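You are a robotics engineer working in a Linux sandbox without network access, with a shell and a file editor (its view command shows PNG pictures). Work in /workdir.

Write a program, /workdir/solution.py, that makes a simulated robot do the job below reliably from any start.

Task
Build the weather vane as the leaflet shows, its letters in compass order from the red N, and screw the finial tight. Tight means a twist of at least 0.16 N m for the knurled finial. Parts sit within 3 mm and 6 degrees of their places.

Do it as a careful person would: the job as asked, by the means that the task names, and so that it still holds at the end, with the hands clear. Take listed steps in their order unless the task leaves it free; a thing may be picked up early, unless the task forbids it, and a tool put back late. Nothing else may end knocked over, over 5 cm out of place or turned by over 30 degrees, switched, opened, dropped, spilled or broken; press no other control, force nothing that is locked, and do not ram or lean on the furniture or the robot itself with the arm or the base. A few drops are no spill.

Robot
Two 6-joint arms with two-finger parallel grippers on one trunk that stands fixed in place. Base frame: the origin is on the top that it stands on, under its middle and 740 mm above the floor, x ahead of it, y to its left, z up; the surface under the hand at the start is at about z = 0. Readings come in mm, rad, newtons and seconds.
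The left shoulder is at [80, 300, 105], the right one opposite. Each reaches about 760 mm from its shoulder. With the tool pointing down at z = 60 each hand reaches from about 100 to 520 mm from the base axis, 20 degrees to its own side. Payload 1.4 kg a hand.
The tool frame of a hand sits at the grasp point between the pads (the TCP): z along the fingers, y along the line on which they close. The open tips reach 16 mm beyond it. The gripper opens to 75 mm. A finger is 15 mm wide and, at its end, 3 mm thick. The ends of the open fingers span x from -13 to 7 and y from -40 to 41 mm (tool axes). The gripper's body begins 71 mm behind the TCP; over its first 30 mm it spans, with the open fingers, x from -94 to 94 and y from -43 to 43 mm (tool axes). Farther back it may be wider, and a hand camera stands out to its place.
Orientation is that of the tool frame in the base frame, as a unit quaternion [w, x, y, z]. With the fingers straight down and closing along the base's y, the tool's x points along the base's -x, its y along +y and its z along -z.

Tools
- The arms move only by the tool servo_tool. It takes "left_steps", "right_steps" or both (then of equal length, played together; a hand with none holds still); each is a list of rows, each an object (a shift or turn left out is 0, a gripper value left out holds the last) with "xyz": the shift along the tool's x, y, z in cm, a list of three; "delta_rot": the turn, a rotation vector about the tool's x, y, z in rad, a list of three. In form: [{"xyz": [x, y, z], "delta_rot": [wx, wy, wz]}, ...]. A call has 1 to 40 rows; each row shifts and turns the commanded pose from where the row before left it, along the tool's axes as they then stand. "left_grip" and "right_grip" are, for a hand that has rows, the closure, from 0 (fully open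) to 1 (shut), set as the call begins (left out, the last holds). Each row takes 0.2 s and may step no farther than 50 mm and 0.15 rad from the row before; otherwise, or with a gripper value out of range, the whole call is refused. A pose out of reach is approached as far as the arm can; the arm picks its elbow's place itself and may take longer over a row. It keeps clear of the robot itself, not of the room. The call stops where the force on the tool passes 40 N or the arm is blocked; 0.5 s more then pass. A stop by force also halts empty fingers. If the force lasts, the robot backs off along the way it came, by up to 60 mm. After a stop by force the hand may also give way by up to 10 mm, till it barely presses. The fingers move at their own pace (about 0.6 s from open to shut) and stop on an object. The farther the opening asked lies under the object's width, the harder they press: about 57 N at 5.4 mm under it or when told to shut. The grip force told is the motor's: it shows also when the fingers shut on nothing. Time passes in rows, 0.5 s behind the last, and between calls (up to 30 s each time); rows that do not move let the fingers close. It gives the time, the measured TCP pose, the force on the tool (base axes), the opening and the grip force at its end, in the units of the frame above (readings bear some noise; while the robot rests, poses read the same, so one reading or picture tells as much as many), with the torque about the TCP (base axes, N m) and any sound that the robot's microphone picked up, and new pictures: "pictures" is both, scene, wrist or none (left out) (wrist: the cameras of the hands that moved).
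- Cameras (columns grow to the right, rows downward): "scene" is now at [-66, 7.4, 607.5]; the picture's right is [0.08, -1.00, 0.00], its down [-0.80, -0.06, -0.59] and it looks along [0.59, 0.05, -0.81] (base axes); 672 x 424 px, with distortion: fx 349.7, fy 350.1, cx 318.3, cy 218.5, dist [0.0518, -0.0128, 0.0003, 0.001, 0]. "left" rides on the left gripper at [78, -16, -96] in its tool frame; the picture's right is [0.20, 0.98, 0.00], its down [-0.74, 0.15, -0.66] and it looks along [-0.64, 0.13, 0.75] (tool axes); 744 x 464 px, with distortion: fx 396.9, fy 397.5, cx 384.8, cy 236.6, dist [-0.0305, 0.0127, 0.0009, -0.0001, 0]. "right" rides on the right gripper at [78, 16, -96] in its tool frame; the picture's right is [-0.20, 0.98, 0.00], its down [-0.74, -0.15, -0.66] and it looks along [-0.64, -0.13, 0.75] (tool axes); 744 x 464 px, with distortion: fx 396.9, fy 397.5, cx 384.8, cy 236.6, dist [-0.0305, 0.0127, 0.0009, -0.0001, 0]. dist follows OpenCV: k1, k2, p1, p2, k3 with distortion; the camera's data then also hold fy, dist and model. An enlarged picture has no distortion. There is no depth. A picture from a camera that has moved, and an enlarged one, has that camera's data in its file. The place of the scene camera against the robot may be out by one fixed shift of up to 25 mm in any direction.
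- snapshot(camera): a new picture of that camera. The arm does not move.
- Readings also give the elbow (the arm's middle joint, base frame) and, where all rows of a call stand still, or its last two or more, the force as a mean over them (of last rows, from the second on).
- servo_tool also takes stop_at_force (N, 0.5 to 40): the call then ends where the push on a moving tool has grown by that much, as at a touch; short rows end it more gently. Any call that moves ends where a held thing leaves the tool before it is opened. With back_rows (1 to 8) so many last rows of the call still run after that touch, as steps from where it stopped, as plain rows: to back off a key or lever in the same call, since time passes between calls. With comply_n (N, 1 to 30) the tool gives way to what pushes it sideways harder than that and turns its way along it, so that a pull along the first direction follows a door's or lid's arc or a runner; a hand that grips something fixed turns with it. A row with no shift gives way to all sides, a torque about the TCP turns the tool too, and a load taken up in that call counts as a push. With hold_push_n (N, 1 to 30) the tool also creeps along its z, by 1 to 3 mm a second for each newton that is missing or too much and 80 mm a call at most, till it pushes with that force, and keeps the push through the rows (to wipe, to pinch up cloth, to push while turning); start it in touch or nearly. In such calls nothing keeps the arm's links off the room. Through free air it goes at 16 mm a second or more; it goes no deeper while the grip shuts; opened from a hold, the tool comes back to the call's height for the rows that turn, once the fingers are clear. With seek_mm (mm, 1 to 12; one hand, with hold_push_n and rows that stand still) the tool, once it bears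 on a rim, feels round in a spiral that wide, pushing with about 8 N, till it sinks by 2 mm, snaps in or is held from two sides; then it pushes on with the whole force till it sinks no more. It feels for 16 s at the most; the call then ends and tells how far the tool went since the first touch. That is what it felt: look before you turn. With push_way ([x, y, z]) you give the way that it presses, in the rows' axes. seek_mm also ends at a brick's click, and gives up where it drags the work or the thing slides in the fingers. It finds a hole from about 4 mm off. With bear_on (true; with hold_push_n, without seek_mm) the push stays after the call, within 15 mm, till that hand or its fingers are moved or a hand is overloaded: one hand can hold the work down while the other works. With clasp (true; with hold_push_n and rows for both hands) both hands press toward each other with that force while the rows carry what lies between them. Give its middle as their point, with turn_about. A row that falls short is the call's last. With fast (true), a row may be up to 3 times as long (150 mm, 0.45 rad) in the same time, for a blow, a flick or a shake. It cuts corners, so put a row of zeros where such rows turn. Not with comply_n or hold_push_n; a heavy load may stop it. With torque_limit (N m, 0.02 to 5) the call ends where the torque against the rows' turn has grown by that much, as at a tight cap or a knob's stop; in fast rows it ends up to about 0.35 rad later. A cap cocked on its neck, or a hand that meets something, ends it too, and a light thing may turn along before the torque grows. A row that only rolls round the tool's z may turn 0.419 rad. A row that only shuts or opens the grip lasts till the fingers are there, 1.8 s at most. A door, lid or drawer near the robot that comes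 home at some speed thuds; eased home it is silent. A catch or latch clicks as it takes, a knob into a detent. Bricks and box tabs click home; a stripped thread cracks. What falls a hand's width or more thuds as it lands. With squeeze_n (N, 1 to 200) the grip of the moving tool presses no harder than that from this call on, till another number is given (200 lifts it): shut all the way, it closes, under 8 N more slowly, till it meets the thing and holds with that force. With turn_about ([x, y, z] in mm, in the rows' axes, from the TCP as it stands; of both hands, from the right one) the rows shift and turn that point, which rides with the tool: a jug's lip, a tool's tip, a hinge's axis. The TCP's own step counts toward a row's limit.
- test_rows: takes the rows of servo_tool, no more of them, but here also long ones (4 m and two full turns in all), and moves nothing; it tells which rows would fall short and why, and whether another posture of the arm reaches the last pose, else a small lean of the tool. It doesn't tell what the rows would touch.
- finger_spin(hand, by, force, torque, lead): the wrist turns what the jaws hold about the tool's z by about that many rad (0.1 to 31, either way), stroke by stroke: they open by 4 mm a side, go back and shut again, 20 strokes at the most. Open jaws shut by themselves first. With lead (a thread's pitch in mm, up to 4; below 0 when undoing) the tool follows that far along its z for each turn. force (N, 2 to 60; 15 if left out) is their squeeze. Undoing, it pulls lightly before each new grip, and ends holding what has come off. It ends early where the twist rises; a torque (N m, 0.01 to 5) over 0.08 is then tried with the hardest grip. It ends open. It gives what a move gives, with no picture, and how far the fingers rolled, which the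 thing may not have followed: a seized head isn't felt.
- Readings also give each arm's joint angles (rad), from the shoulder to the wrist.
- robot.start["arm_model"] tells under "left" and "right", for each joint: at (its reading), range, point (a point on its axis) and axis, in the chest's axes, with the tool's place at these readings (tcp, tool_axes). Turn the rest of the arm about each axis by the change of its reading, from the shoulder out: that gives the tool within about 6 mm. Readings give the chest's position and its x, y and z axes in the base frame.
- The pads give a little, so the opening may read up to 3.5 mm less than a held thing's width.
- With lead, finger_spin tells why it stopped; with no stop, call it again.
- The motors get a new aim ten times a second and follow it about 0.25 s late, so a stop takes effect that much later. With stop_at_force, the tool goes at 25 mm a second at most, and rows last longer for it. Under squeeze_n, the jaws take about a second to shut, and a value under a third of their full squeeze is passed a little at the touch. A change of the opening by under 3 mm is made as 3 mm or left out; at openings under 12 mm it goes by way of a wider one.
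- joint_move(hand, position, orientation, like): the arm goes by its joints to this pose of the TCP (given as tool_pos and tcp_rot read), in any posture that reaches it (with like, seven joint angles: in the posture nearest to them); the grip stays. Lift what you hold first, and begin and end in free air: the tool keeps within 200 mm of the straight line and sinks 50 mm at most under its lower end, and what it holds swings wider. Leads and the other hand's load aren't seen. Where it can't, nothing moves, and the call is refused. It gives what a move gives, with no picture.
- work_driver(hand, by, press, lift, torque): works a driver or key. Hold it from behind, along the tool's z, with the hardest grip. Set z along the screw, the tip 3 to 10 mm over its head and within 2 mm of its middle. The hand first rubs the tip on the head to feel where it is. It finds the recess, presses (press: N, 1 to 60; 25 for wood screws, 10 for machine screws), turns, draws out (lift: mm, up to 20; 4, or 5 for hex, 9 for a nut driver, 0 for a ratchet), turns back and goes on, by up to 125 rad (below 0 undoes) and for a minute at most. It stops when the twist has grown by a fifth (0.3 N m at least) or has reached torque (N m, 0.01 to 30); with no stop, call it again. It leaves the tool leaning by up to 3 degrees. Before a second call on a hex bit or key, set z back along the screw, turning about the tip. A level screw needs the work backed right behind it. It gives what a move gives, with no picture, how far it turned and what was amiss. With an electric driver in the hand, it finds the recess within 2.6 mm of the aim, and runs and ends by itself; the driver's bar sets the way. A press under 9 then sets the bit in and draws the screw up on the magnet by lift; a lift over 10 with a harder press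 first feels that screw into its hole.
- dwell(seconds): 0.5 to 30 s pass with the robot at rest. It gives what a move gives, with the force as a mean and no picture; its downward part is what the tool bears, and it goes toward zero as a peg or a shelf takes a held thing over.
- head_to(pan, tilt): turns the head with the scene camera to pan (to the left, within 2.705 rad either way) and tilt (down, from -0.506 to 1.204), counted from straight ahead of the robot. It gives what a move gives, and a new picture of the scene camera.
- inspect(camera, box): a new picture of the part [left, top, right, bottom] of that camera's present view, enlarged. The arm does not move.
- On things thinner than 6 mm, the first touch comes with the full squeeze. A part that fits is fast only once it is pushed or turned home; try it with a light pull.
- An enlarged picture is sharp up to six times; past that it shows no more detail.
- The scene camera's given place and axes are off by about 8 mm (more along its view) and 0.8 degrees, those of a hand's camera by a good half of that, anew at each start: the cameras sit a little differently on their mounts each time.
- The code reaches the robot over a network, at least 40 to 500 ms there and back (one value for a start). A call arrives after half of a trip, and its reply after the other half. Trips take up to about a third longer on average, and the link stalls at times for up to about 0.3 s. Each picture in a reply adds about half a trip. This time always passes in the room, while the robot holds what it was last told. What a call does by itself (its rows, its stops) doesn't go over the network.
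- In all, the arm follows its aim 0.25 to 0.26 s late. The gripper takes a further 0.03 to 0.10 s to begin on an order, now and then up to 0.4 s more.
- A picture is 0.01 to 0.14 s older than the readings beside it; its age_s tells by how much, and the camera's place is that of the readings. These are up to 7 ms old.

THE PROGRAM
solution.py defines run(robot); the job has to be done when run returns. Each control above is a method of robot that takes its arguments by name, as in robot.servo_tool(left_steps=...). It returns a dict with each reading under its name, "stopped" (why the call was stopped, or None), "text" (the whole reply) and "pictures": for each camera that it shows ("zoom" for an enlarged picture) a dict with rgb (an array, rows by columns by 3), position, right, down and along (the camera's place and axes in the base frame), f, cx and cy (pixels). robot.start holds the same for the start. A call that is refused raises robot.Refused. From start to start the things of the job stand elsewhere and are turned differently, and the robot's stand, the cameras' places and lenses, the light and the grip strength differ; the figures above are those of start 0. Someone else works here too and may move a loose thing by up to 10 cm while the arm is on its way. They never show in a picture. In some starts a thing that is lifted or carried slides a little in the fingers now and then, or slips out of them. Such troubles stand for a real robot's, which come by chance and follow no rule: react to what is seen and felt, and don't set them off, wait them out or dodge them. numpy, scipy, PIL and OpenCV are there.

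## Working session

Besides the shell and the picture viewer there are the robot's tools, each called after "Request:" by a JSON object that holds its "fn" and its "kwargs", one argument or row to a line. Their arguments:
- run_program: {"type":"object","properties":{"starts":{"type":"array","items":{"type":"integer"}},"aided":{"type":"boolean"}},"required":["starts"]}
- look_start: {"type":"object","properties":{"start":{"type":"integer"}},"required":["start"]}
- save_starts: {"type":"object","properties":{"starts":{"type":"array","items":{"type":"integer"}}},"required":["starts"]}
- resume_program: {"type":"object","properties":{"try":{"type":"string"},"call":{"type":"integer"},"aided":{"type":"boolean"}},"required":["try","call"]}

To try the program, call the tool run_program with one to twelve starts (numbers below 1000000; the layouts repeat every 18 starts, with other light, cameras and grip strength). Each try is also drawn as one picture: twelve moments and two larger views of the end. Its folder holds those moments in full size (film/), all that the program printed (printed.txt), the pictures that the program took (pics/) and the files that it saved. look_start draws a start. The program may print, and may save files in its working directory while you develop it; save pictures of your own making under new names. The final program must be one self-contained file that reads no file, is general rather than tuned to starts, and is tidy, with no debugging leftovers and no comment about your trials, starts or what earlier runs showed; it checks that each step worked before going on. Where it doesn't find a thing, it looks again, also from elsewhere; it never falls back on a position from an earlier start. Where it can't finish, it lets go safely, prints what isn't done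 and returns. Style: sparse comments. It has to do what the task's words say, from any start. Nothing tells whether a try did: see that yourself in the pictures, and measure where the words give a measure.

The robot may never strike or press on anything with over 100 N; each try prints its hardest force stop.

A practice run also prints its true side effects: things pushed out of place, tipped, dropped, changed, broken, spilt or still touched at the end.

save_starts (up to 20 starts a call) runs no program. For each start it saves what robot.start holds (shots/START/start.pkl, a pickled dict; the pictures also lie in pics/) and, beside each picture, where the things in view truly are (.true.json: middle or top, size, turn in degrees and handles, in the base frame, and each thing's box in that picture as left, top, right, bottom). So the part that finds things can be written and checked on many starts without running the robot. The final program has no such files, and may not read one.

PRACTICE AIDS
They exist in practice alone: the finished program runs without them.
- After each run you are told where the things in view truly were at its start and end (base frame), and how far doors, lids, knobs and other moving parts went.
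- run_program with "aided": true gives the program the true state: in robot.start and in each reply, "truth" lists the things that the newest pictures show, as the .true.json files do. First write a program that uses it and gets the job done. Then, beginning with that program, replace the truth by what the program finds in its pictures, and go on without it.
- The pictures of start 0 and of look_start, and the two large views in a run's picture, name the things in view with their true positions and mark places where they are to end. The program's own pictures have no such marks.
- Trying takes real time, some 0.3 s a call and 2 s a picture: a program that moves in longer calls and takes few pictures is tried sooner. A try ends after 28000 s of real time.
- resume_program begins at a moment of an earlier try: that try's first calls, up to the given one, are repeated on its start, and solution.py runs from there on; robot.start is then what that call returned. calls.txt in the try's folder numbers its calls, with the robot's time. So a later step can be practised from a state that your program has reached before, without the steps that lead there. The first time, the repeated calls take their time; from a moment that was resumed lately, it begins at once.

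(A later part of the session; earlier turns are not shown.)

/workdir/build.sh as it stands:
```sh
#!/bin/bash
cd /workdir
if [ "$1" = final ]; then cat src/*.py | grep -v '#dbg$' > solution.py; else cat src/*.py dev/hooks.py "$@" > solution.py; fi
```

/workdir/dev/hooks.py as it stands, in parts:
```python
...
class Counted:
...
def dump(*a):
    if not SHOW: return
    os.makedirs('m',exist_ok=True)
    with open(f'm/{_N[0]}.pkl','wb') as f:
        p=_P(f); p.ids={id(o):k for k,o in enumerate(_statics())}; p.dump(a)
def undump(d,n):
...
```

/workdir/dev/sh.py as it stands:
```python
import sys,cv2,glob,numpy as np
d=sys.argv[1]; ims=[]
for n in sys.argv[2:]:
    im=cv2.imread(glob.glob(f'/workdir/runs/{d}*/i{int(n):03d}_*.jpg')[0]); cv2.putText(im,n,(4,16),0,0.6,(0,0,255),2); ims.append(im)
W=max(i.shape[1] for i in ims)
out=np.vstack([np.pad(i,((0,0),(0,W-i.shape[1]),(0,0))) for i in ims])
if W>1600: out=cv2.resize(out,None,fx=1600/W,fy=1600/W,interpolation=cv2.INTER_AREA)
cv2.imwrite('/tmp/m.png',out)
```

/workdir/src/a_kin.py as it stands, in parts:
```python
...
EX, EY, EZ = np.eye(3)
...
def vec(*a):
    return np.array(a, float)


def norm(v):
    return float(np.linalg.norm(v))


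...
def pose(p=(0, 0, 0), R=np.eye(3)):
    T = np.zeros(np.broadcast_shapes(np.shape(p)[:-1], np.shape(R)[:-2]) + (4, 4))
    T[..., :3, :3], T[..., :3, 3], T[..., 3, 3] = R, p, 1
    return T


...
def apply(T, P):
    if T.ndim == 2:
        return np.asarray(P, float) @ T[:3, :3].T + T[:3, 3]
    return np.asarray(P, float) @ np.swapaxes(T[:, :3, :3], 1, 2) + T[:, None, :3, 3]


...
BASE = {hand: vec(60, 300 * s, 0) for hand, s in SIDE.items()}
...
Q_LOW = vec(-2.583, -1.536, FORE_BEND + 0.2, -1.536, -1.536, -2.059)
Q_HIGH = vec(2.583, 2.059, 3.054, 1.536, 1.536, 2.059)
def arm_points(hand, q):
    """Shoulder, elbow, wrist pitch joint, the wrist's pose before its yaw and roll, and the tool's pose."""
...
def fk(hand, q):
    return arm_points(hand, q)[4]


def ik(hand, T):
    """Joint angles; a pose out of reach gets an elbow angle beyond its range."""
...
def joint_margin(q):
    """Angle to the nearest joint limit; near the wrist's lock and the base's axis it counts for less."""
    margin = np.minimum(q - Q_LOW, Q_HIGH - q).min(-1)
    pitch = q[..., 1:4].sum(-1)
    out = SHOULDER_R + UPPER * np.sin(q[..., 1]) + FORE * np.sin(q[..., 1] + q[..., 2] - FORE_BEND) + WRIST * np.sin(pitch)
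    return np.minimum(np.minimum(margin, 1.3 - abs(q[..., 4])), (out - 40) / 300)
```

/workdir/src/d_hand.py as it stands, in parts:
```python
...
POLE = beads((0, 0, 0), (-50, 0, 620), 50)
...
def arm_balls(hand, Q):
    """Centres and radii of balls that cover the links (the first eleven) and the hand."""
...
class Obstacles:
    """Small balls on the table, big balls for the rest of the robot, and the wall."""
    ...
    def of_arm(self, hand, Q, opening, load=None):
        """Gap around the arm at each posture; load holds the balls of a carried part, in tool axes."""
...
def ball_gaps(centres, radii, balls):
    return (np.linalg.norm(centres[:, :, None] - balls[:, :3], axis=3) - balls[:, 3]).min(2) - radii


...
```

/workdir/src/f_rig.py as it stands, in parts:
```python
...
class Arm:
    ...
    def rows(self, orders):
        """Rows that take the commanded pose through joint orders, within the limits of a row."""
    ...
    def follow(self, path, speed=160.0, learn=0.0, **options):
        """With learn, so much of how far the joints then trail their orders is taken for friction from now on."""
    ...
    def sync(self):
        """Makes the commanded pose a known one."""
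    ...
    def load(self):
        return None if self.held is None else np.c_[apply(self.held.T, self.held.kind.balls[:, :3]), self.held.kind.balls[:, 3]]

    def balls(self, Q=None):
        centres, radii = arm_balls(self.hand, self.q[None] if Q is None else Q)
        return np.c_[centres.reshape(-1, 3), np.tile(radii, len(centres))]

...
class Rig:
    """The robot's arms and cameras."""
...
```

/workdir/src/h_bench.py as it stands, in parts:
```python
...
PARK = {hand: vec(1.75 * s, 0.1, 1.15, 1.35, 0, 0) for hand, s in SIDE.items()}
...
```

```bash
cd /workdir && cat > dev/lg.sh <<'EOF'
#!/bin/bash
# lg.sh RUN [pattern to leave out]
grep -v -E " (${2:-measure|off|locate|review|CHECKPOINT|post|pick|gripped}) " /workdir/runs/$1*/log.txt | cut -c1-${W:-200}
EOF
chmod +x dev/lg.sh; dev/lg.sh 018 'review|CHECKPOINT'
```

```text
0s c935 i0 PLAN fish pointer right slide 6.82 20 0 0
0s c935 i0 post left 12 6.35 143.1
2s c937 i0 locate left 0.62 13 8 [2.97 1.45]
5s c939 i1 locate right 0.71 2 2 [2.76 1.9]
7s c941 i2 measure ((fish p (0.87/499 0.86/226))) ([0.24 0.36 0.1 0.19] [-0.92 0.47 0.76 0.17])
10s c944 i3 measure ((fish p (0.91/357 0.88/185))) ([-2.22 -1.66 -0.52 0.94] [0.44 -0.29 -0.4 0.03])
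12s c947 i4 measure ((fish p (0.90/352 0.89/203))) ([-0.16 -0.03 0.11 0.28] [0.04 -0 -0.01 0.07])
12s c947 i5 pick miss [1.36 -0.78 -0.6]
14s c949 i5 width 19.5 [-0.8 0.09 -0.24]
17s c952 i5 measure ((fish p (0.86/368 0.89/156))) ([-1.11 0.5 -1.17 0.21] [0.46 -0.68 -0.36 0.52])
17s c952 i6 DELIVER slide 1.66 0
17s c952 i6 post left 0 5.33 150.3
21s c954 i6 locate right 0.69 3 3 [5.68 4.72]
25s c958 i7 measure ((fish p (0.89/85 0.88/160 0.82/455)) (foot (0.98/82 0.95/85 0.98/88)) (brass  (0.88/76 0.88/70 0.68/56))) ([1.99 -2.95 1.68 4.91] [-0.58 -1.31 -1.39 0.43] [0.15 -0.03 0 0] [0.2 -0
25s c958 i8 off [0.5 -6.33 5.27] [2.51 4.42 -1.95] [0.15 0.14 0.11]
29s c962 i8 measure ((fish p (0.89/104 0.90/156 0.78/414)) (foot (0.94/67 0.98/87 0.96/89)) (brass  (0.87/77 0.91/59 0.80/29))) ([-1.04 -0.88 -0 0.29] [-0.4 -0.57 -0.07 0.21] [-0.28 0.06 -0 0] [-0.01 
29s c962 i9 off [-1.55 1.09 5.17] [0.57 0.44 0.18] [0.14 0.13 0.1]
34s c966 i9 measure ((fish p (0.85/97 0.89/156 0.83/420)) (foot (0.90/67 0.96/87 0.96/89)) (brass  (0.87/83 0.92/60 0.88/36))) ([0.5 0.26 -0.04 0.25] [-0.02 -1.41 0.14 0.22] [0.13 -0.05 0 0] [-0.1 0.0
34s c966 i10 off [-0.44 0.45 4.19] [-0.11 0.4 0.52] [0.14 0.14 0.1]
39s c970 i10 measure ((fish p (0.76/95 0.86/154 0.82/430)) (foot (0.91/58 0.95/76 0.94/77)) (brass  (0.88/91 0.91/75 0.91/51))) ([0.17 -0.4 -0.49 0.33] [-0.76 -1.52 -0.51 0.33] [-0.05 -0.01 0 0] [0.1 
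39s c970 i11 off [-0.46 -0.3 -0.43] [0.09 -0.47 0.07] [0.15 0.14 0.11]
44s c974 i11 measure ((fish p (0.77/104 0.89/159 0.82/442)) (foot (0.93/82 0.96/88 0.93/89)) (brass  (0.86/68 0.90/53 0.87/21))) ([-0.47 0.32 0.08 0.61] [-0.79 0.64 0.21 0.21] [0.23 -0.06 -0 0] [-0.1 
44s c974 i12 off [-0.38 0.96 13.1] [0.15 -0.25 0.73] [0.16 0.14 0.12]
49s c978 i12 measure ((fish p (0.85/99 0.86/154 0.85/418)) (foot (0.95/73 0.96/87 0.95/89)) (brass  (0.87/74 0.92/57 0.85/30))) ([0.37 -0.7 -0.71 0.31] [-0.51 -1.57 -0.54 0.28] [-0.04 0.02 0 0] [0.12 
49s c978 i13 off [0.82 -1.03 4.83] [-0.12 0.1 -0.59] [0.15 0.14 0.1]
53s c982 i13 measure ((fish p (0.84/99 0.85/154 0.82/421)) (foot (0.98/67 0.98/87 0.94/89)) (brass  (0.87/84 0.90/59 0.91/38))) ([0.64 0.51 1.03 0.13] [-0.69 -0.81 -0.21 0.25] [-0.22 0.12 -0 0] [0.1 0
53s c982 i14 off [-0.09 -0.7 4.01] [-0.27 0.11 -0.04] [0.14 0.14 0.09]
57s c986 i14 measure ((fish p (0.63/89 0.84/156 0.82/446)) (foot (0.90/46 0.92/60 0.96/61)) (brass  (0.89/97 0.93/85 0.94/68))) ([-0.12 -0.07 0.57 0.25] [-0.85 -0.36 0.07 0.11] [0.03 -0.07 -0 0] [-0.1
57s c986 i15 off [0.43 -0.41 -7.11] [-0.61 0.05 -0.22] [0.14 0.14 0.11]
63s c990 i15 measure ((fish p (0.64/94 0.82/155 0.82/434)) (foot (0.00/0 0.69/28 0.00/0)) (brass  (0.91/59 0.92/69 0.98/88))) ([-0.85 1.13 -0.82 0.95] [-0.6 -0 0.36 0.17] [0.25 -0.02 -0 0] [-0.15 0.02
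63s c990 i16 off [0.38 -0.07 -36.9] [0.13 0.28 -0.11] [0.14 0.14 0.12]
68s c995 i16 turn fish pointer 1.05 457.6 -11.5
69s c995 i16 measure ((fish p (0.89/222 0.81/195 0.87/690)) (foot (0.65/7 0.85/35 0.84/36))) ([0.5 -0.55 0.59 1] [-0.44 2.21 1.49 0.35] [0.13 -0.09 -0.66 0.88] [0.15 0.3 -0 0])
69s c995 i17 seated fish pointer 0.86 [0.13 -0.09 -0.66] [-0.69 0.17 0.53]
72s c996 i17 STOP time_s: 1374.4
left_tool_pos: [427.6, 116.2, 316.3]
left_tcp_rot: [0.382, 0.474, 0.755, -0.243]
left_ft_force: [-0.1, 0.0, 0.2]
left_wrist_torque: [0.0, 0.04, 0.02]
left_gripper_width: 23.8
left_grip_force: 0.0
left_joint angles: [0.262, 0.213, 0.0, 0.997, 1.208, 0.908, -0.6]
left_elbow: [133.0, 280.0, 362.9]
right_tool_pos: [187.2, -316.0, 88.5]
right_tcp_rot: [0.073, -0.604, 0.793, 0.029]
right_ft_force: [-2.5, 0.5, -1.7]
right_wrist_torque: [0.02, 0.03, 0.04]
right_gripper_width: 75.0
right_g
72s c997 i17 TROUBLE the right arm was stopped: stopped in row 23 (right hand): the arm was blocked (arm near the robot's body); the commanded pose is now the measured one
87s c1013 i17 turn four-way hub 1.05 435 -161
88s c1013 i17 turn three-way hub 120.2 220.8 -55.2
89s c1013 i17 turn fish pointer 1.05 113.1 -28.1
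94s c1015 i18 locate right 0.68 15 10 [1.71 1.15]
99s c1017 i20 locate left 0.55 14 10 [3.29 0.44]
102s c1019 i22 locate right 0.68 9 3 [1.95 1]
103s c1019 i23 examine finial (0.79 0.63 0.65 0.6 0.79 0.79 0.8) [8.05 32.8] [145.3 -364.4 6.52] [0.61 0.07 0.79]
109s c1019 i24 PLAN finial right lay 14.1 28 0 0
111s c1021 i24 locate right 0.81 3 2 [0.46 0.68]
113s c1023 i25 measure ((finial (0.00/0 0.88/147))) ([-0.46 1.51 0.56 0.64] [0.03 1.64 -0.42 1.55])
117s c1027 i26 measure ((finial (0.00/0 0.96/123))) ([0.23 0.35 -0.3 0.16] [-0.33 -0.65 0.2 0.23])
117s c1028 i27 CRASH Traceback (most recent call last):
  File "solution.py", line 2533, in run
    try: w.build()
         ~~~~~~~^^
  File "solution.py", line 2433, in build
    if not self.advance():
           ~~~~~~~~~~~~^^
  File "solution.py", line 2403, in advance
    self.pick(plan)
    ~~~~~~~~~^^^^^^
  File "solution.py", line 2014, in pick
    self.approach(plan)
    ~~~~~~~~~~~~~^^^^^^
  File "solution.py", line 2008, in approach
    arm.come(tool(14), tool(0)[:3, 2] * 16)
    ~~~~~~~~^^^^^^^^^^^^^^^^^^^^^^^^^^^^^^^
  File "solution.py", line 977, in come
    self.follow([path[0] - sense * np.maximum(0, SIDE_STEP - abs(moves)), *path], speed, learn=1.0)
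    ~~~~~~~~~~~^^^^^^^^^^^^^^^^^^^^^^^^^^^^^^^^^^^^^^^^^^^^^^^^^^^^^^^^^^^^^^^^^^^^^^^^^^^^^^^^^^^^
  File "solution.py", line 960, in follow
    self.send(self.rows(orders), **options)
    ~~~~~~~~~^^^^^^^^^^^^^^^^^^^^^^^^^^^^^^
  File "solution.py", line 947, in send
    self.rig.call('servo_tool', **{self.hand + '_steps': rows[k:k + 40]}, **options)
    ~~~~~~~~~~~~~^^^^^^^^^^^^^^^^^^^^^^^^^^^^^^^^^^^^^^^^^^^^^^^^^^^^^^^^^^^^^^^^^^^
  File "solution.py", line 1022, in call
    reply = getattr(self.robot, tool)(**arguments)
  File "solution.py", line 2472, in f
    return getattr(s.r,n)(**k)
           ~~~~~~~~~~~~~~^^^^^
           ~~~~~~~~~~~~^^
Refused: row 1 steps farther than a row can; nothing moved

117s c1028 i27 END (nort west east sout long long four fish bras wind thre wind wind) 1442.3
```

```bash
cd /workdir && sed -n '/STOP/,/TROUBLE/p' runs/018_start4/log.txt | tail -5; ls runs/018_start4/film; python dev/sh.py 018 18 19 22 23 24 26
```

```text
right_ft_force: [-2.5, 0.5, -1.7]
right_wrist_torque: [0.02, 0.03, 0.04]
right_gripper_width: 75.0
right_g
72s c997 i17 TROUBLE the right arm was stopped: stopped in row 23 (right hand): the arm was blocked (arm near the robot's body); the commanded pose is now the measured one
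00_1295s.png
01_1295s.png
02_1363s.png
03_1363s.png
04_1363s.png
05_1363s.png
06_1440s.png
07_1440s.png
08_1440s.png
09_1440s.png
10_1444s.png
11_1444s.png
```

View /workdir/runs/018_start4/film.png

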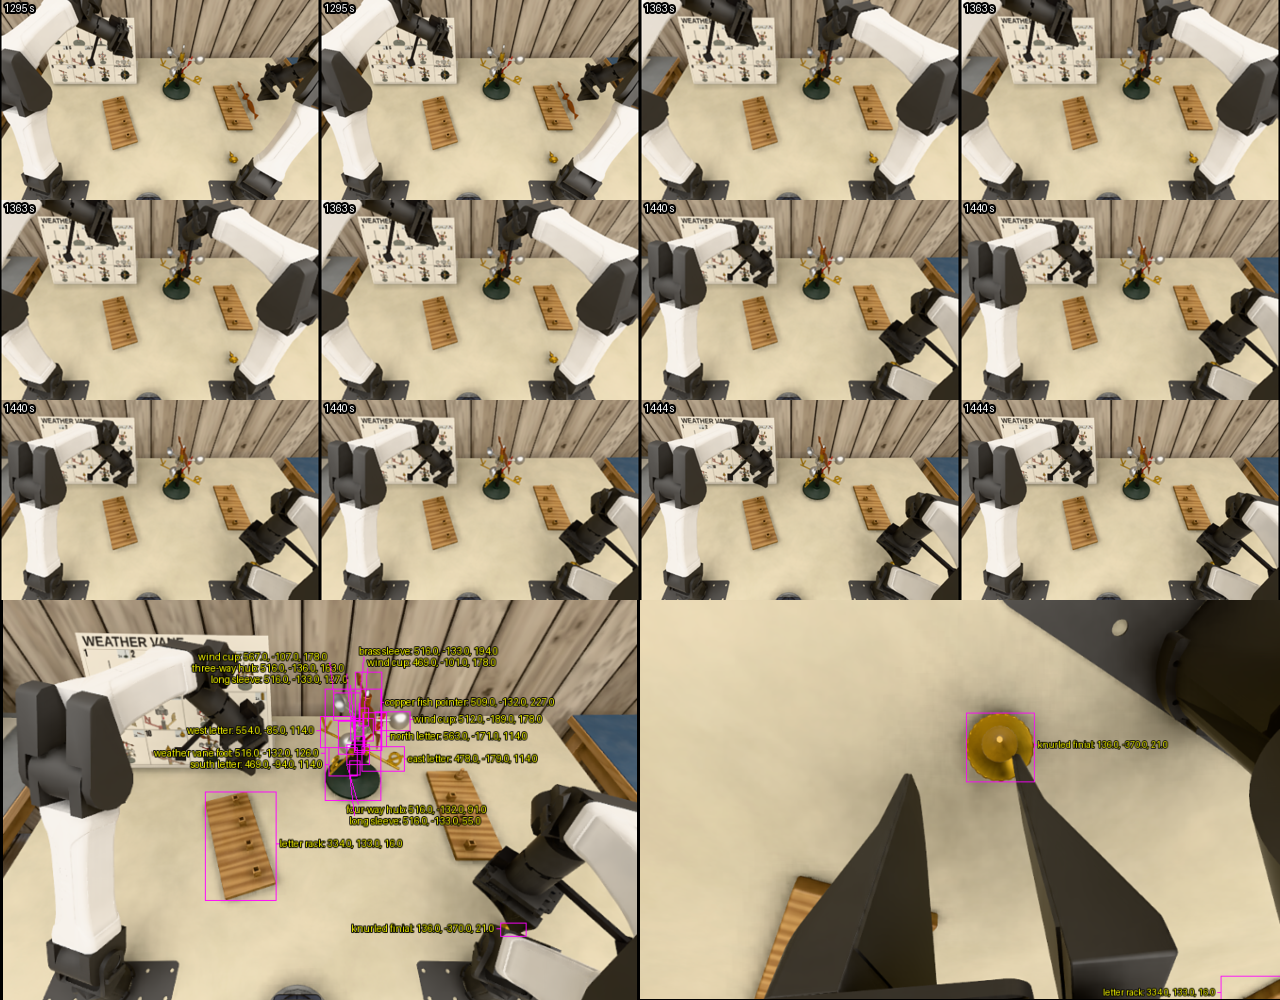

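```bash
cd /workdir && cat > /tmp/t.py <<'EOF'
exec(open('/workdir/dev/vis.py').read()); exec(open('/workdir/dev/hooks.py').read())
w,arms,views,bodies,loose,search,ctx=undump('018',26)
a=arms[0]; print(a.q,a.read,a.order,joint_margin(a.q),a.frame.T[:3,3]); print(bodies[0].T)
for e in a.errors[-4:]: print(e[0],e[1]*1000)
T=pose((187.2,-316,88.5),Rot.from_quat([-0.604,0.793,0.029,0.073]).as_matrix()); q=ik('right',T); print(q,joint_margin(q))
c,r=arm_balls('right',q[None]); column = np.c_[BASE['right'] + np.outer([20, 90], EZ), [60, 60]]
print(ball_gaps(c[:,11:],r[11:],column)+15, np.linalg.norm(c[:,11:, None] - c[:, None, :3], axis=3).min(2) - r[11:] - 35); print(c[0])
EOF
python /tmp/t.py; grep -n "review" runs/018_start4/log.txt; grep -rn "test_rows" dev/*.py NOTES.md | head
```

```text
[-0.4  -0.51  2.5   1.18  0.   -1.11] [-0.4  -0.5   2.51  1.17 -0.   -1.13] [ 0.25 -0.05  2.56  1.1   0.38 -0.46] 0.32264908302887213 [ 148.82 -380.7    50.65]
[[   0.67   -0.58   -0.47  145.32]
 [   0.43    0.82   -0.38 -362.72]
 [   0.6     0.06    0.8     6.1 ]
 [   0.      0.      0.      1.  ]]
[0.42 0.26 1.3  0.73 0.26 0.25] [  5.87  20.2  -36.54  32.03   9.98   0.91]
[-0.23  0.12  1.56  1.19 -0.51 -1.09] [-13.51   2.97 -14.62  13.09  -1.6  -14.45]
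[-0.64 -0.62  2.4   1.3  -0.14 -1.37] [-24.52  -0.94 -12.51   9.93  -3.02 -23.03]
[-0.44 -0.5   2.41  1.27 -0.04 -1.17] [ -0.37 -11.28  -8.48   9.37   9.15  18.26]
[ 0.03 -0.62  2.38  1.3  -0.13 -1.27] 0.2393298715967136
[[92.04 32.23 58.37 38.74 90.64 88.79]] [[78.81 44.5  66.7  75.96 86.97 81.71]]
[[  41.76 -300.53  158.7 ]
 [   3.53 -301.64  212.51]
 [ -34.7  -302.76  266.31]
 [ -72.93 -303.87  320.12]
 [  -9.98 -302.04  323.35]
 [  52.98 -300.2   326.59]
 [ 115.93 -298.37  329.83]
 [ 178.88 -296.54  333.06]
 [ 185.19 -296.35  259.43]
 [ 239.96 -294.76  264.13]
 [ 181.77 -296.45  299.29]
 [ 188.53 -290.8   218.59]
 [ 187.14 -305.65  155.71]
 [ 199.72 -258.62  168.19]
 [ 187.29 -313.24  104.07]
 [ 140.38 -406.47  177.68]
 [ 169.07 -364.42  193.84]]
56:90s c1013 i17 review cup rack 0.75 True 1
57:90s c1013 i17 review letter rack 0.81 True 1
58:90s c1013 i17 review finial 0 True 0
```

View /tmp/m.png

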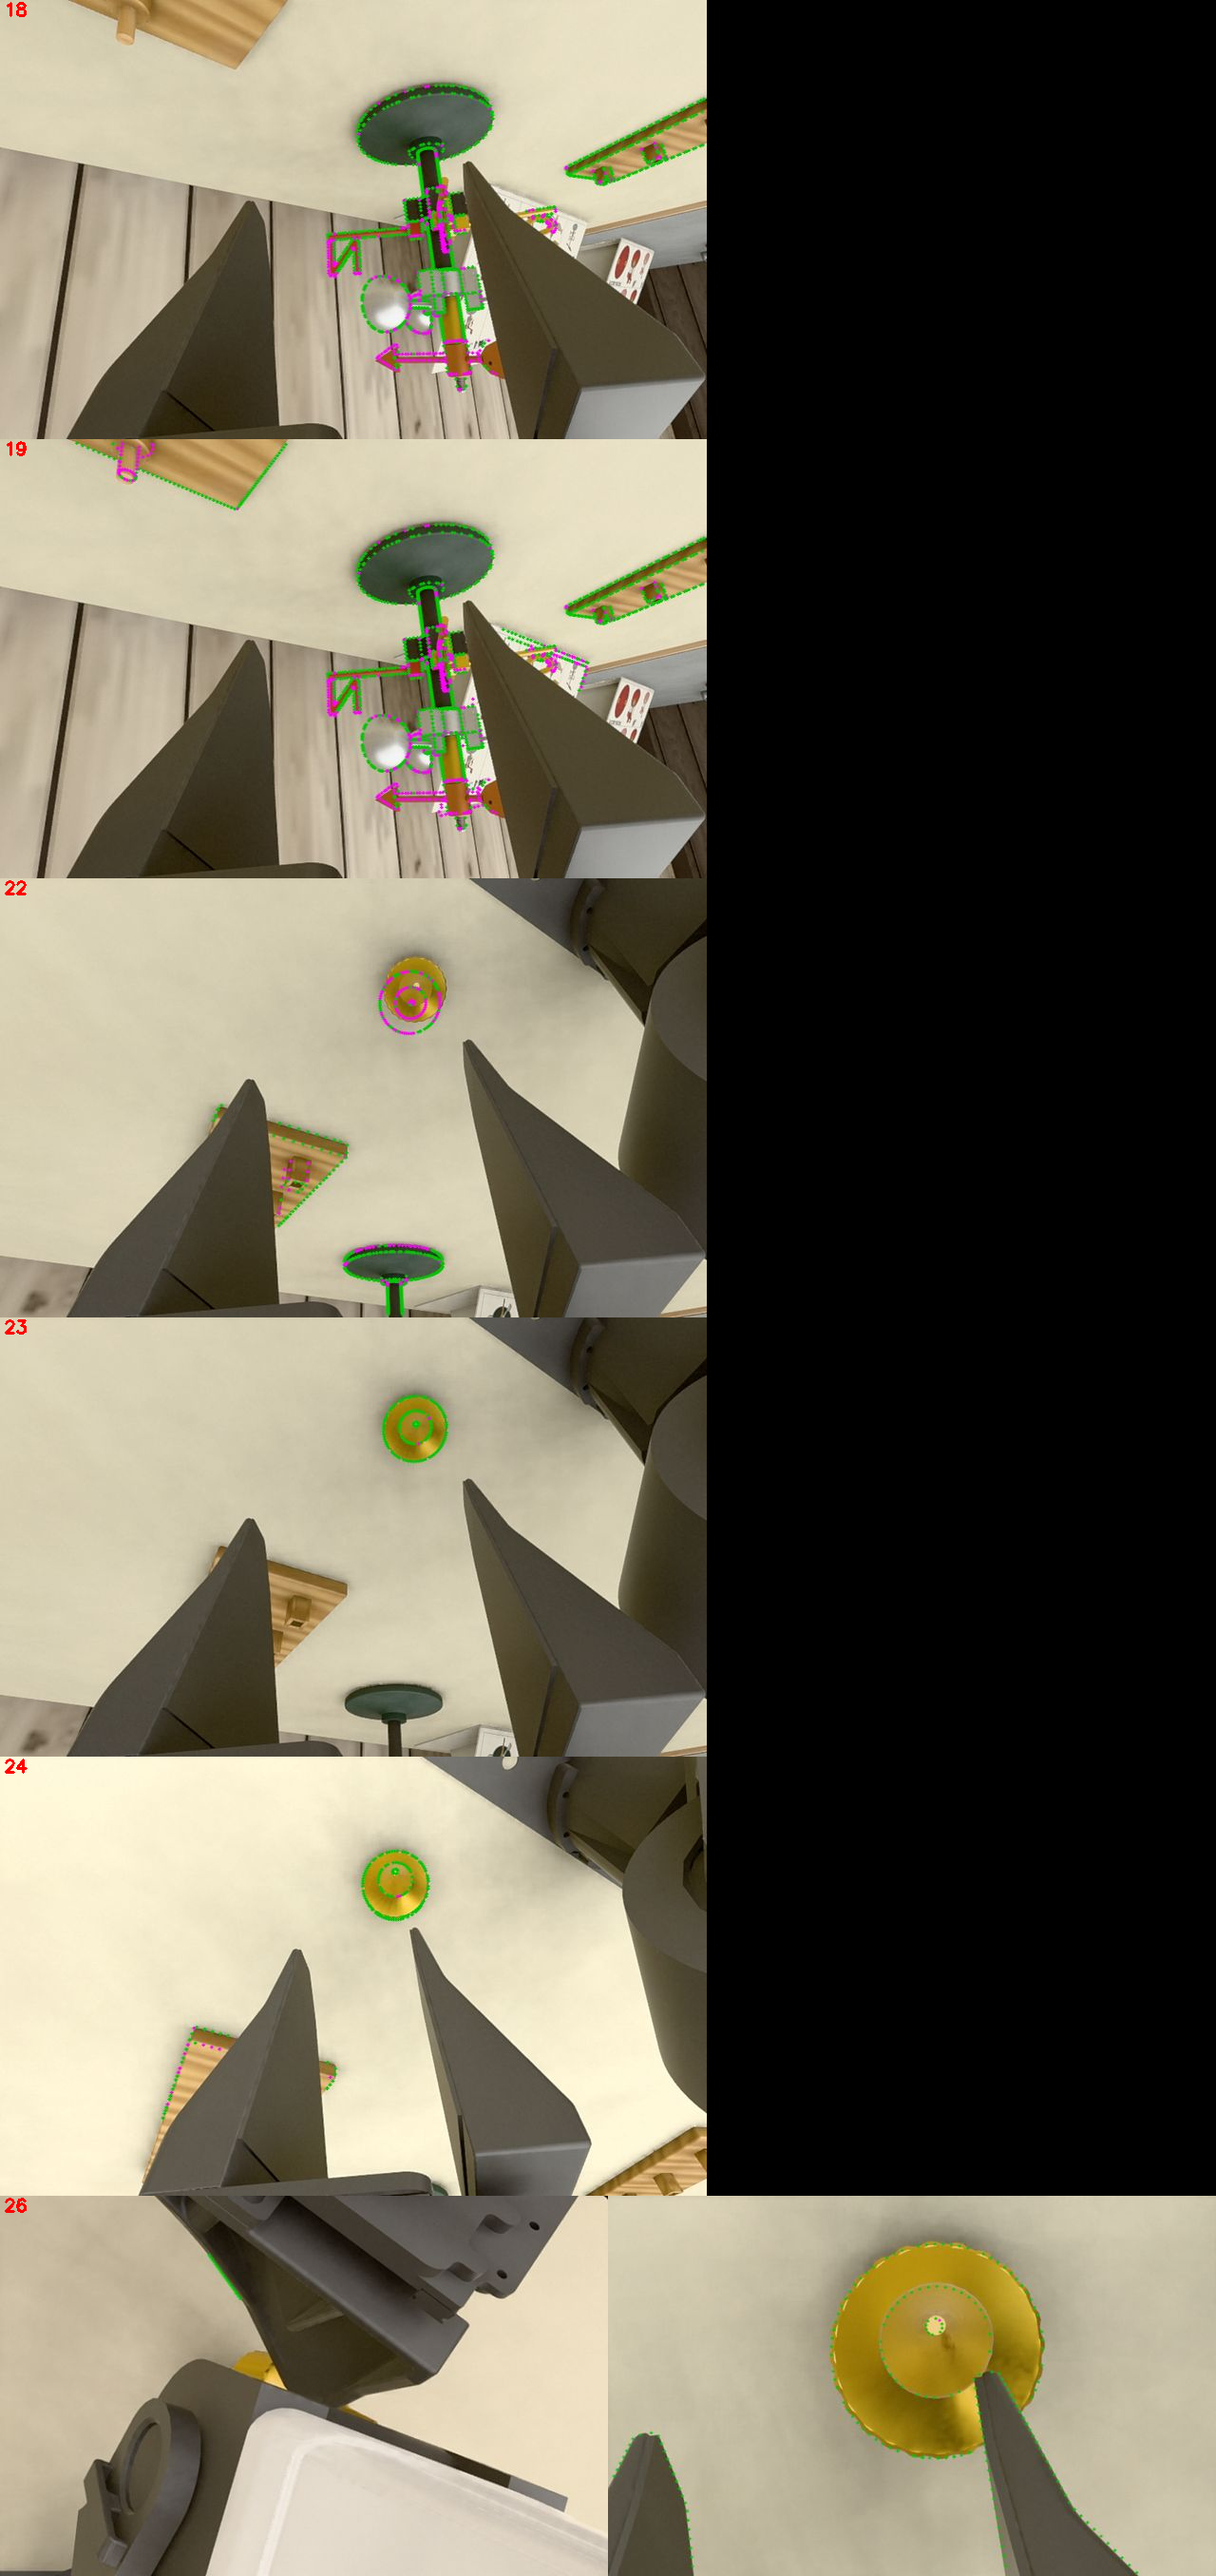

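```bash
cd /workdir && cat > /tmp/t.py <<'EOF'
exec(open('/workdir/dev/vis.py').read()); exec(open('/workdir/dev/hooks.py').read())
for n in (25,26):
    w,arms,views,bodies,loose,search,ctx=undump('018',n)
    a=arms[0]; print('read',a.read,'order',a.order,'\n',fk('right',a.order)[:3],'\n',a.frame.T[:3],a.lag); print(w.rig.reply['text'][-700:] if n==26 else '')
EOF
python /tmp/t.py; tail -12 runs/018_start4/calls.txt
```

```text
read [-0.44 -0.5   2.41  1.27 -0.04 -1.17] order [ 0.27 -0.09  2.47  1.21  0.34 -0.42] 
 [[  -0.63   -0.72   -0.3   152.41]
 [  -0.58    0.69   -0.43 -350.12]
 [   0.52   -0.1    -0.85   46.62]] 
 [[  -0.76   -0.65   -0.01  152.37]
 [  -0.65    0.76    0.05 -383.18]
 [  -0.02    0.04   -1.     73.55]] {1: array([0.01, 0.01, 0.02, 0.01, 0.01, 0.01]), -1: array([-0.01, -0.03, -0.02, -0.04, -0.02, -0.02])}

read [-0.4  -0.5   2.51  1.17 -0.   -1.13] order [ 0.25 -0.05  2.56  1.1   0.38 -0.46] 
 [[  -0.6    -0.74   -0.31  144.01]
 [  -0.58    0.67   -0.46 -360.78]
 [   0.55   -0.1    -0.83   26.89]] 
 [[  -0.75   -0.66   -0.02  148.82]
 [  -0.66    0.76    0.01 -380.7 ]
 [   0.01    0.02   -1.     50.65]] {1: array([0.01, 0.03, 0.03, 0.01, 0.03, 0.01]), -1: array([ 0.  , -0.03, -0.02, -0.05, -0.02, -0.  ])}
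st_torque: [0.06, 0.09, 0.06]
left_gripper_width: 74.8
left_grip_force: 0.1
left_joint angles: [0.312, 0.593, 0.0, 1.173, 1.103, 1.066, -1.049]
left_elbow: [218.9, 248.8, 324.0]
right_tool_pos: [149.2, -379.5, 47.1]
right_tcp_rot: [-0.011, -0.358, 0.933, 0.015]
right_ft_force: [0.1, 0.7, 2.7]
right_wrist_torque: [0.07, 0.04, -0.04]
right_gripper_width: 39.0
right_grip_force: 0.1
right_joint angles: [-0.398, -0.501, 0.0, 2.51, 1.168, 1.566, -1.131]
right_elbow: [-39.2, -258.9, 337.1]
right joints allow a turn about the tool's z of: [0.698, -0.349]
chest position: [-0.1, -0.0, 105.1]
chest axes: [[1.0, 0.0, 0.0], [0.0, 1.0, 0.0], [0.0, 0.0, 1.0]]
head pan, tilt: [-0.002, 0.901]
stops so far: 1
1016 1416.3 s servo_tool
1017 1416.5 s inspect
1018 1421.5 s servo_tool
1019 1421.7 s inspect
1020 1430.3 s servo_tool
1021 1430.5 s inspect
1022 1430.9 s inspect
1023 1431.2 s inspect
1024 1440.4 s servo_tool
1025 1442.3 s servo_tool
1026 1442.6 s inspect
1027 1442.9 s inspect
```

```bash
cd /workdir && cat > dev/x1.py <<'EOF'
def run(robot):
    rig=Rig(Counted(robot)); rng=np.random.default_rng(1); out=[]
    for hand,arm in rig.arms.items():
        arm.follow([vec(arm.q[0], -0.35, 1.7, 1.25, 0, 0)], 200); arm.sync()
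    rig.arms['left'].follow([vec(1,-0.3,1.5,1.3,0,0),PARK['left']],220)
    arm=rig.arms['right']; arm.follow([vec(0,0.1,1.5,1.0,0,0)],200); arm.sync()
    ob=Obstacles(np.array([[2000,0,0,1.],[2000,1,0,1.],[2000,2,0,1.]]),np.vstack([POLE,rig.arms['left'].balls()]),2000)
    q0=arm.order.copy(); n=0
    while n<260:
        q=rng.uniform(Q_LOW+0.1,Q_HIGH-0.1); q[0]=rng.uniform(-1.2,2.4); q[1]=rng.uniform(-1.0,1.0); q[4]*=0.75
        T=fk('right',q)
        if T[2,2]>0.1 or not 15<T[2,3]<420: continue
        Q=np.linspace(q0,q,39)
        if joint_margin(Q).min()<0.03 or fk('right',Q)[:,2,3].min()<15: continue
        if ob.of_arm('right',q[None],40.)[0]>8: continue
        arm.order=q0; rows=arm.rows(Q[1:])
        if len(rows)!=38: continue
        r=robot.test_rows(right_steps=rows); n+=1
        out.append((Q,r['text'],{k:v for k,v in r.items() if k!='text'}))
    pickle.dump((out,rig.arms['left'].q),open('tests.pkl','wb'))
EOF
./build.sh dev/x1.py
```

```text
(no output)
```

Request:
{"fn": "run_program", "kwargs": {
  "starts": [4]
}}

```text
start 4: the program ran to its end; ended at 74 s after 267 calls; force stops 0; side effects: none; picture: runs/019_start4/film.png
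truly, at the start (base frame, mm): weather vane foot middle [516.0, -132.0, 126.0], turned 170.0 degrees; long sleeve middle [315.0, -174.0, 25.0], turned -97.0 degrees; four-way hub middle [379.0, -200.0, 11.0], turned 179.0 degrees; north letter middle [358.0, 162.0, 44.0], turned 109.0 degrees; east letter middle [237.0, 120.0, 44.0], turned 109.0 degrees; south letter middle [418.0, 183.0, 44.0], turned 109.0 degrees; west letter middle [297.0, 141.0, 44.0], turned 109.0 degrees; long sleeve middle [415.0, -17.0, 25.0], turned 124.0 degrees; three-way hub middle [327.0, -46.0, 11.0], turned 56.0 degrees; wind cup middle [263.0, -431.0, 9.0], turned 73.0 degrees; wind cup middle [207.0, -56.0, 9.0], turned -157.0 degrees; wind cup middle [572.0, -320.0, 9.0], turned -119.0 degrees; brass sleeve middle [253.0, -213.0, 20.0], turned 79.0 degrees; copper fish pointer middle [453.0, -452.0, 16.0], turned 0.0 degrees; knurled finial middle [172.0, -302.0, 14.0], turned 7.0 degrees; wind cup rack middle [413.0, -373.0, 22.0], turned -89.0 degrees
truly, at the end (base frame, mm): weather vane foot middle [516.0, -132.0, 126.0], turned 170.0 degrees; long sleeve middle [315.0, -174.0, 25.0], turned -97.0 degrees; four-way hub middle [379.0, -200.0, 11.0], turned 179.0 degrees; north letter middle [358.0, 162.0, 44.0], turned 109.0 degrees; east letter middle [237.0, 120.0, 44.0], turned 109.0 degrees; south letter middle [418.0, 183.0, 44.0], turned 109.0 degrees; west letter middle [297.0, 141.0, 44.0], turned 109.0 degrees; long sleeve middle [415.0, -17.0, 25.0], turned 124.0 degrees; three-way hub middle [327.0, -46.0, 11.0], turned 56.0 degrees; wind cup middle [263.0, -431.0, 9.0], turned 73.0 degrees; wind cup middle [207.0, -56.0, 9.0], turned -157.0 degrees; wind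 cup middle [572.0, -320.0, 9.0], turned -119.0 degrees; brass sleeve middle [253.0, -213.0, 20.0], turned 79.0 degrees; copper fish pointer middle [453.0, -452.0, 16.0], turned 0.0 degrees; knurled finial middle [172.0, -302.0, 14.0], turned 7.0 degrees; wind cup rack middle [413.0, -373.0, 22.0], turned -89.0 degrees
```

```bash
cd /workdir && python - <<'EOF'
import pickle,re,collections
out,ql=pickle.load(open('runs/019_start4/tests.pkl','rb'))
for Q,t,d in out[:5]: print(t[:700], list(d)); print('--')
print(collections.Counter(re.sub(r'[\d.\-]+','#',t)[:170] for _,t,_ in out).most_common(12))
EOF
```

```text
every row is in reach ['stopped', 'every row is in reach', 'pictures']
--
right hand would fall short: row 37, 38 (row 37: the arm would meet the robot's body; short by 10.0 mm and 0.017 rad; no clear posture reaches the last pose from here; it does with the tool turned by [-0.244, 0.07, 0.035] rad about the base axes) ['stopped', 'right hand would fall short', 'pictures']
--
every row is in reach ['stopped', 'every row is in reach', 'pictures']
--
every row is in reach ['stopped', 'every row is in reach', 'pictures']
--
every row is in reach ['stopped', 'every row is in reach', 'pictures']
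--
[('every row is in reach', 108), ("right hand would fall short: row #, #, #, #, #, #, #, # (row #: the arm would meet the robot's body; short by # mm and # rad; no clear posture reaches the last pose from ", 12), ("right hand would fall short: row #, #, #, #, #, #, # (row #: the arm would meet the robot's body; short by # mm and # rad; no clear posture reaches the last pose from her", 9), ("right hand would fall short: row #, # (row #: the arm would meet the robot's body; short by # mm and # rad; no clear posture reaches the last pose from here; it does with", 8), ("right hand would fall short: row #, #, #, #, #, #, #, #, #, #, #, # (row #: the arm would meet the robot's body; short by # mm and # rad; no clear posture reaches the las", 7), ("right hand would fall short: row #, #, #, #, #, #, #, #, #, # (row #: the arm would meet the robot's body; short by # mm and # rad; no clear posture reaches the last pose", 7), ("right hand would fall short: row #, #, #, #, #, #, #, #, # (row #: the arm would meet the robot's body; short by # mm and # rad; no clear posture reaches the last pose fr", 6), ("right hand would fall short: row #, #, #, #, # (row #: the arm would meet the robot's body; short by # mm and # rad; no clear posture reaches the last pose from here; it ", 6), ("right hand would fall short: row #, #, #, #, #, #, #, #, # (row #: the arm would meet the robot's body; short by # mm and # rad; another posture of the arm reaches the la", 5), ("right hand would fall short: row #, #, #, #, #, #, #, #, #, #, #, #, # (row #: the arm would meet the robot's body; short by # mm and # rad; no clear posture reaches the ", 5), ("right hand would fall short: row #, #, # (row #: the arm would meet the robot's body; short by # mm and # rad; no clear posture reaches the last pose from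 here; it does w", 5), ("right hand would fall short: row #, #, #, #, #, # (row #: the arm would meet the robot's body; short by # mm and # rad; no clear posture reaches the last pose from here; ", 5)]
```

```bash
cd /workdir && cat > dev/x2.py <<'EOF'
exec(open('/workdir/dev/vis.py').read()); import re,collections
out,ql=pickle.load(open('/workdir/runs/019_start4/tests.pkl','rb'))
good=[];bad=[];why=collections.Counter()
for Q,t,d in out:
    m=re.search(r'\(row (\d+): ([^;]*);',t)
    if not m: good+=list(Q[8::2]); continue
    k=int(m.group(1)); why[m.group(2)]+=1
    good+=list(Q[8:k-1:2]); bad.append((Q[k],m.group(2)))
print(why); good=np.array(good); B=np.array([b for b,w in bad if 'body' in w])
def parts(Q):
    c,r=arm_balls('right',Q); palm=c[:,11:]
    column = np.c_[BASE['right'] + np.outer([20, 90], EZ), [60, 60]]
    return np.c_[ball_gaps(palm,r[11:],column).min(1)+15,(np.linalg.norm(palm[:, :, None] - c[:, None, :3], axis=3).min(2) - r[11:] - 35).min(1),ball_gaps(c,r,POLE).min(1),ball_gaps(c,r,np.c_[arm_balls('left',ql[None])[0][0],r]).min(1)]
if __name__=='__main__':
    P=parts(B); G=parts(good)
    for k in range(4):
        s=P.argmin(1)==k; print(k,s.sum(),np.percentile(P[s,k],[0,10,50,90,100]) if s.any() else '', np.percentile(G[G.argmin(1)==k,k],[0,1,5]) if (G.argmin(1)==k).any() else '')
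    for i in np.argsort(-P.min(1))[:14]: print(P[i].round(),B[i],fk('right',B[i])[:3,3].round())
EOF
python dev/x2.py
```

```text
Counter({"the arm would meet the robot's body": 128, 'the arm would meet the other arm': 24})
0 17 [-7.74 -1.91  7.89 25.89 27.74] [ 5.63 10.24 16.26]
1 13 [-11.56 -10.68  -1.96  11.58  31.13] [-2.22 11.14 37.05]
2 95 [-107.65  -84.81  -59.18   -9.2    48.61] [-103.88  -64.57  -29.35]
3 3 [-33.43 -29.14 -11.95  -7.89  -6.88] [-26.03 -22.98 -16.13]
[ 50.  53.  49. 293.] [ 1.29  0.15  2.37  1.32  0.56 -1.01] [ 205. -231.   68.]
[311. 258.  32.  92.] [ 1.36  0.37  1.93  0.26 -0.76 -1.28] [ 71. 160.  42.]
[ 36.  31.  40. 327.] [ 1.29 -0.43  2.4   1.19 -0.38  0.29] [  20. -173.   81.]
[ 28.  47. 101. 371.] [ 0.86 -0.14  2.39  1.24 -0.14 -1.01] [ 140. -229.   37.]
[ 27.  41.  79. 388.] [ 0.68 -0.69  2.52  1.27 -0.54  1.14] [  58. -147.  109.]
[ 25.  45. 159. 495.] [-0.53 -0.33  2.64  1.11  0.81 -0.76] [  57. -463.   84.]
[ 21.  29.  42. 318.] [ 1.41 -0.32  2.43  1.33  0.37 -0.68] [ 159. -232.   83.]
[ 20.  49.  95. 438.] [-0.84 -0.6   2.57  1.09 -0.29  0.91] [ 195. -329.   58.]
[ 14.  78.  95. 437.] [-0.64 -0.82  2.76  0.43 -0.03 -0.19] [ 229. -429.   49.]
[ 26.  12. 171. 499.] [-0.81 -0.22  2.39  1.24  0.14 -0.5 ] [  96. -402.   58.]
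[ 44.  11. 211. 531.] [-0.6  -0.04  2.32  1.28  0.42 -0.29] [ 103. -424.   70.]
[ 11.  20. 186. 512.] [-0.06 -0.39  2.43  0.9  -0.42 -0.22] [ 233. -252.   57.]
[ 10.  54. 180. 438.] [ 0.71 -0.8   2.56  0.87  0.8   0.53] [ 242. -282.  105.]
[  8.   8.  49. 334.] [ 1.45 -0.76  2.44  1.03  0.07  0.16] [  82. -152.   93.]
```

```bash
cd /workdir && cat > /tmp/t.py <<'EOF'
__name__='x'; exec(open('/workdir/dev/x2.py').read())
from scipy.optimize import minimize
P=parts(B); G=parts(good); B=B[P[:,2]>20]; good=good[(G[:,2]>20)&(G[:,:2].min(1)<70)]; print(len(B),len(good))
pts=np.array([(-44,0,-125),(-20,0,-65),(-70,0,-70),(0,0,0),(85,17,-104),(35,0,-112),(-44,0,-166)])
def seg(P,a,b):
    d=b-a; t=np.clip(((P-a[:,None])*d[:,None]).sum(2)/(d*d).sum(1)[:,None],0,1); return np.linalg.norm(P-a[:,None]-t[...,None]*d[:,None],axis=2)
def feats(Q):
    s,e,w,H,T=arm_points('right',Q); P=apply(T,pts); b=np.tile(BASE['right'],(len(Q),1))
    return seg(P,b,b+60*EZ),seg(P,s,e)
fb,fg=feats(B),feats(good)
print('good min col',fg[0].min(0).round(),'upper',fg[1].min(0).round())
for i in range(len(B)): print((fb[0][i]-fg[0].min(0)).round(),(fb[1][i]-fg[1].min(0)).round())
EOF
python /tmp/t.py
```

```text
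Counter({"the arm would meet the robot's body": 128, 'the arm would meet the other arm': 24})
33 211
good min col [122. 134. 117.  97.  72.  94. 134.] upper [103. 113.  92.  96.  48.  75. 101.]
[  8.  10. -15.  83. 166. 102.  16.] [ -1.  14.   3.  78. 143.  86.  13.]
[403. 414. 451. 485. 400. 403. 371.] [252. 295. 312. 372. 334. 297. 219.]
[ 70.  55. 114. 116.   6.  26.  56.] [ 49.  49. 106. 105.  23.  17.  43.]
[365. 391. 425. 476. 378. 371. 322.] [264. 316. 328. 400. 356. 316. 226.]
[285. 294. 313. 363. 335. 318. 262.] [234. 271. 276. 338. 338. 298. 211.]
[ 74.  44. 108.  89.  -3.  22.  69.] [ 63.  47. 111.  89.  17.  18.  66.]
[ 69.  32.  40.  64. 158. 118.  87.] [ 56.  31.  51.  57. 109.  84.  74.]
[103.  56. 123.  82.  27.  52. 107.] [ 83.  49. 118.  71.   6.  31.  91.]
[ 71.  -1.  53. -16.  68.  58.  94.] [ 52.  -7.  58. -17.  -4.  14.  75.]
[ 85.  18.  80.  13.  49.  54. 103.] [57.  2. 71. -3. -1.  9. 78.]
[80. 14. 72.  5. 50. 54. 99.] [74. 23. 92. 21. -0. 25. 91.]
[72. 10. 58. 10. 77. 67. 92.] [54.  6. 59. 14. 64. 49. 75.]
[48.  3. 65. 32. 16.  9. 55.] [ 28.   1.  64.  40.  18. -11.  43.]
[ 83.  49. 113.  91.  16.  33.  80.] [56. 33. 99. 71. 11.  9. 64.]
[ 49.   7.  42.  41. 111.  63.  62.] [26. -2. 38. 35. 98. 41. 46.]
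[ 65.  10.  43.  25. 107.  83.  84.] [40. -2. 39. 13. 53. 41. 63.]
[108.  51. 114.  61.  49.  69. 120.] [ 82.  37. 105.  43.   6.  33.  95.]
[49.  5. 70. 41. -6.  2. 55.] [38. 10. 73. 44. 28.  3. 49.]
[61.  1. 60.  9. 49. 33. 76.] [55.  9. 77. 24.  2.  7. 71.]
[114.  61. 124.  76.  49.  73. 123.] [ 87.  48. 116.  57.  10.  36.  98.]
[79. 12. 74.  2. 47. 48. 98.] [67. 14. 84. 14.  4. 18. 85.]
[ 53.  22.  30.  63. 165. 104.  68.] [ 25.   6.  19.  45. 137.  71.  47.]
[ 94.  35.  96.  42.  47.  61. 108.] [74. 28. 95. 35.  5. 30. 89.]
[76. 12. 63. 12. 71. 65. 96.] [55.  3. 63.  6. 22. 29. 76.]
[ 84.  22.  82.  27.  66.  56. 100.] [53.  2. 68.  4.  1.  8. 73.]
[83. 26. 80. 38. 85. 64. 97.] [58. 12. 73. 24. 41. 24. 76.]
[68.  9. 74. 14. 15. 27. 81.] [62. 19. 87. 32.  4. 21. 77.]
[ 30.  11.  29.  68. 107.  71.  37.] [14.  7. 36. 60. 61. 39. 28.]
[79. 28. 93. 51. 10. 34. 87.] [60. 25. 91. 46.  4. 22. 72.]
[ 89.  29.  78.  35.  85.  80. 106.] [68. 22. 80. 25. 18. 35. 86.]
[ 50. -15.  33. -25.  59.  45.  71.] [46. -3. 56.  7. 28. 26. 68.]
[ 92.  39. 105.  56.  30.  46. 101.] [65. 20. 90. 34.  4. 15. 80.]
[ 47. -19.  45. -15.  20.  16.  65.] [ 29. -22.  48.  -7.   8. -12.  51.]
```

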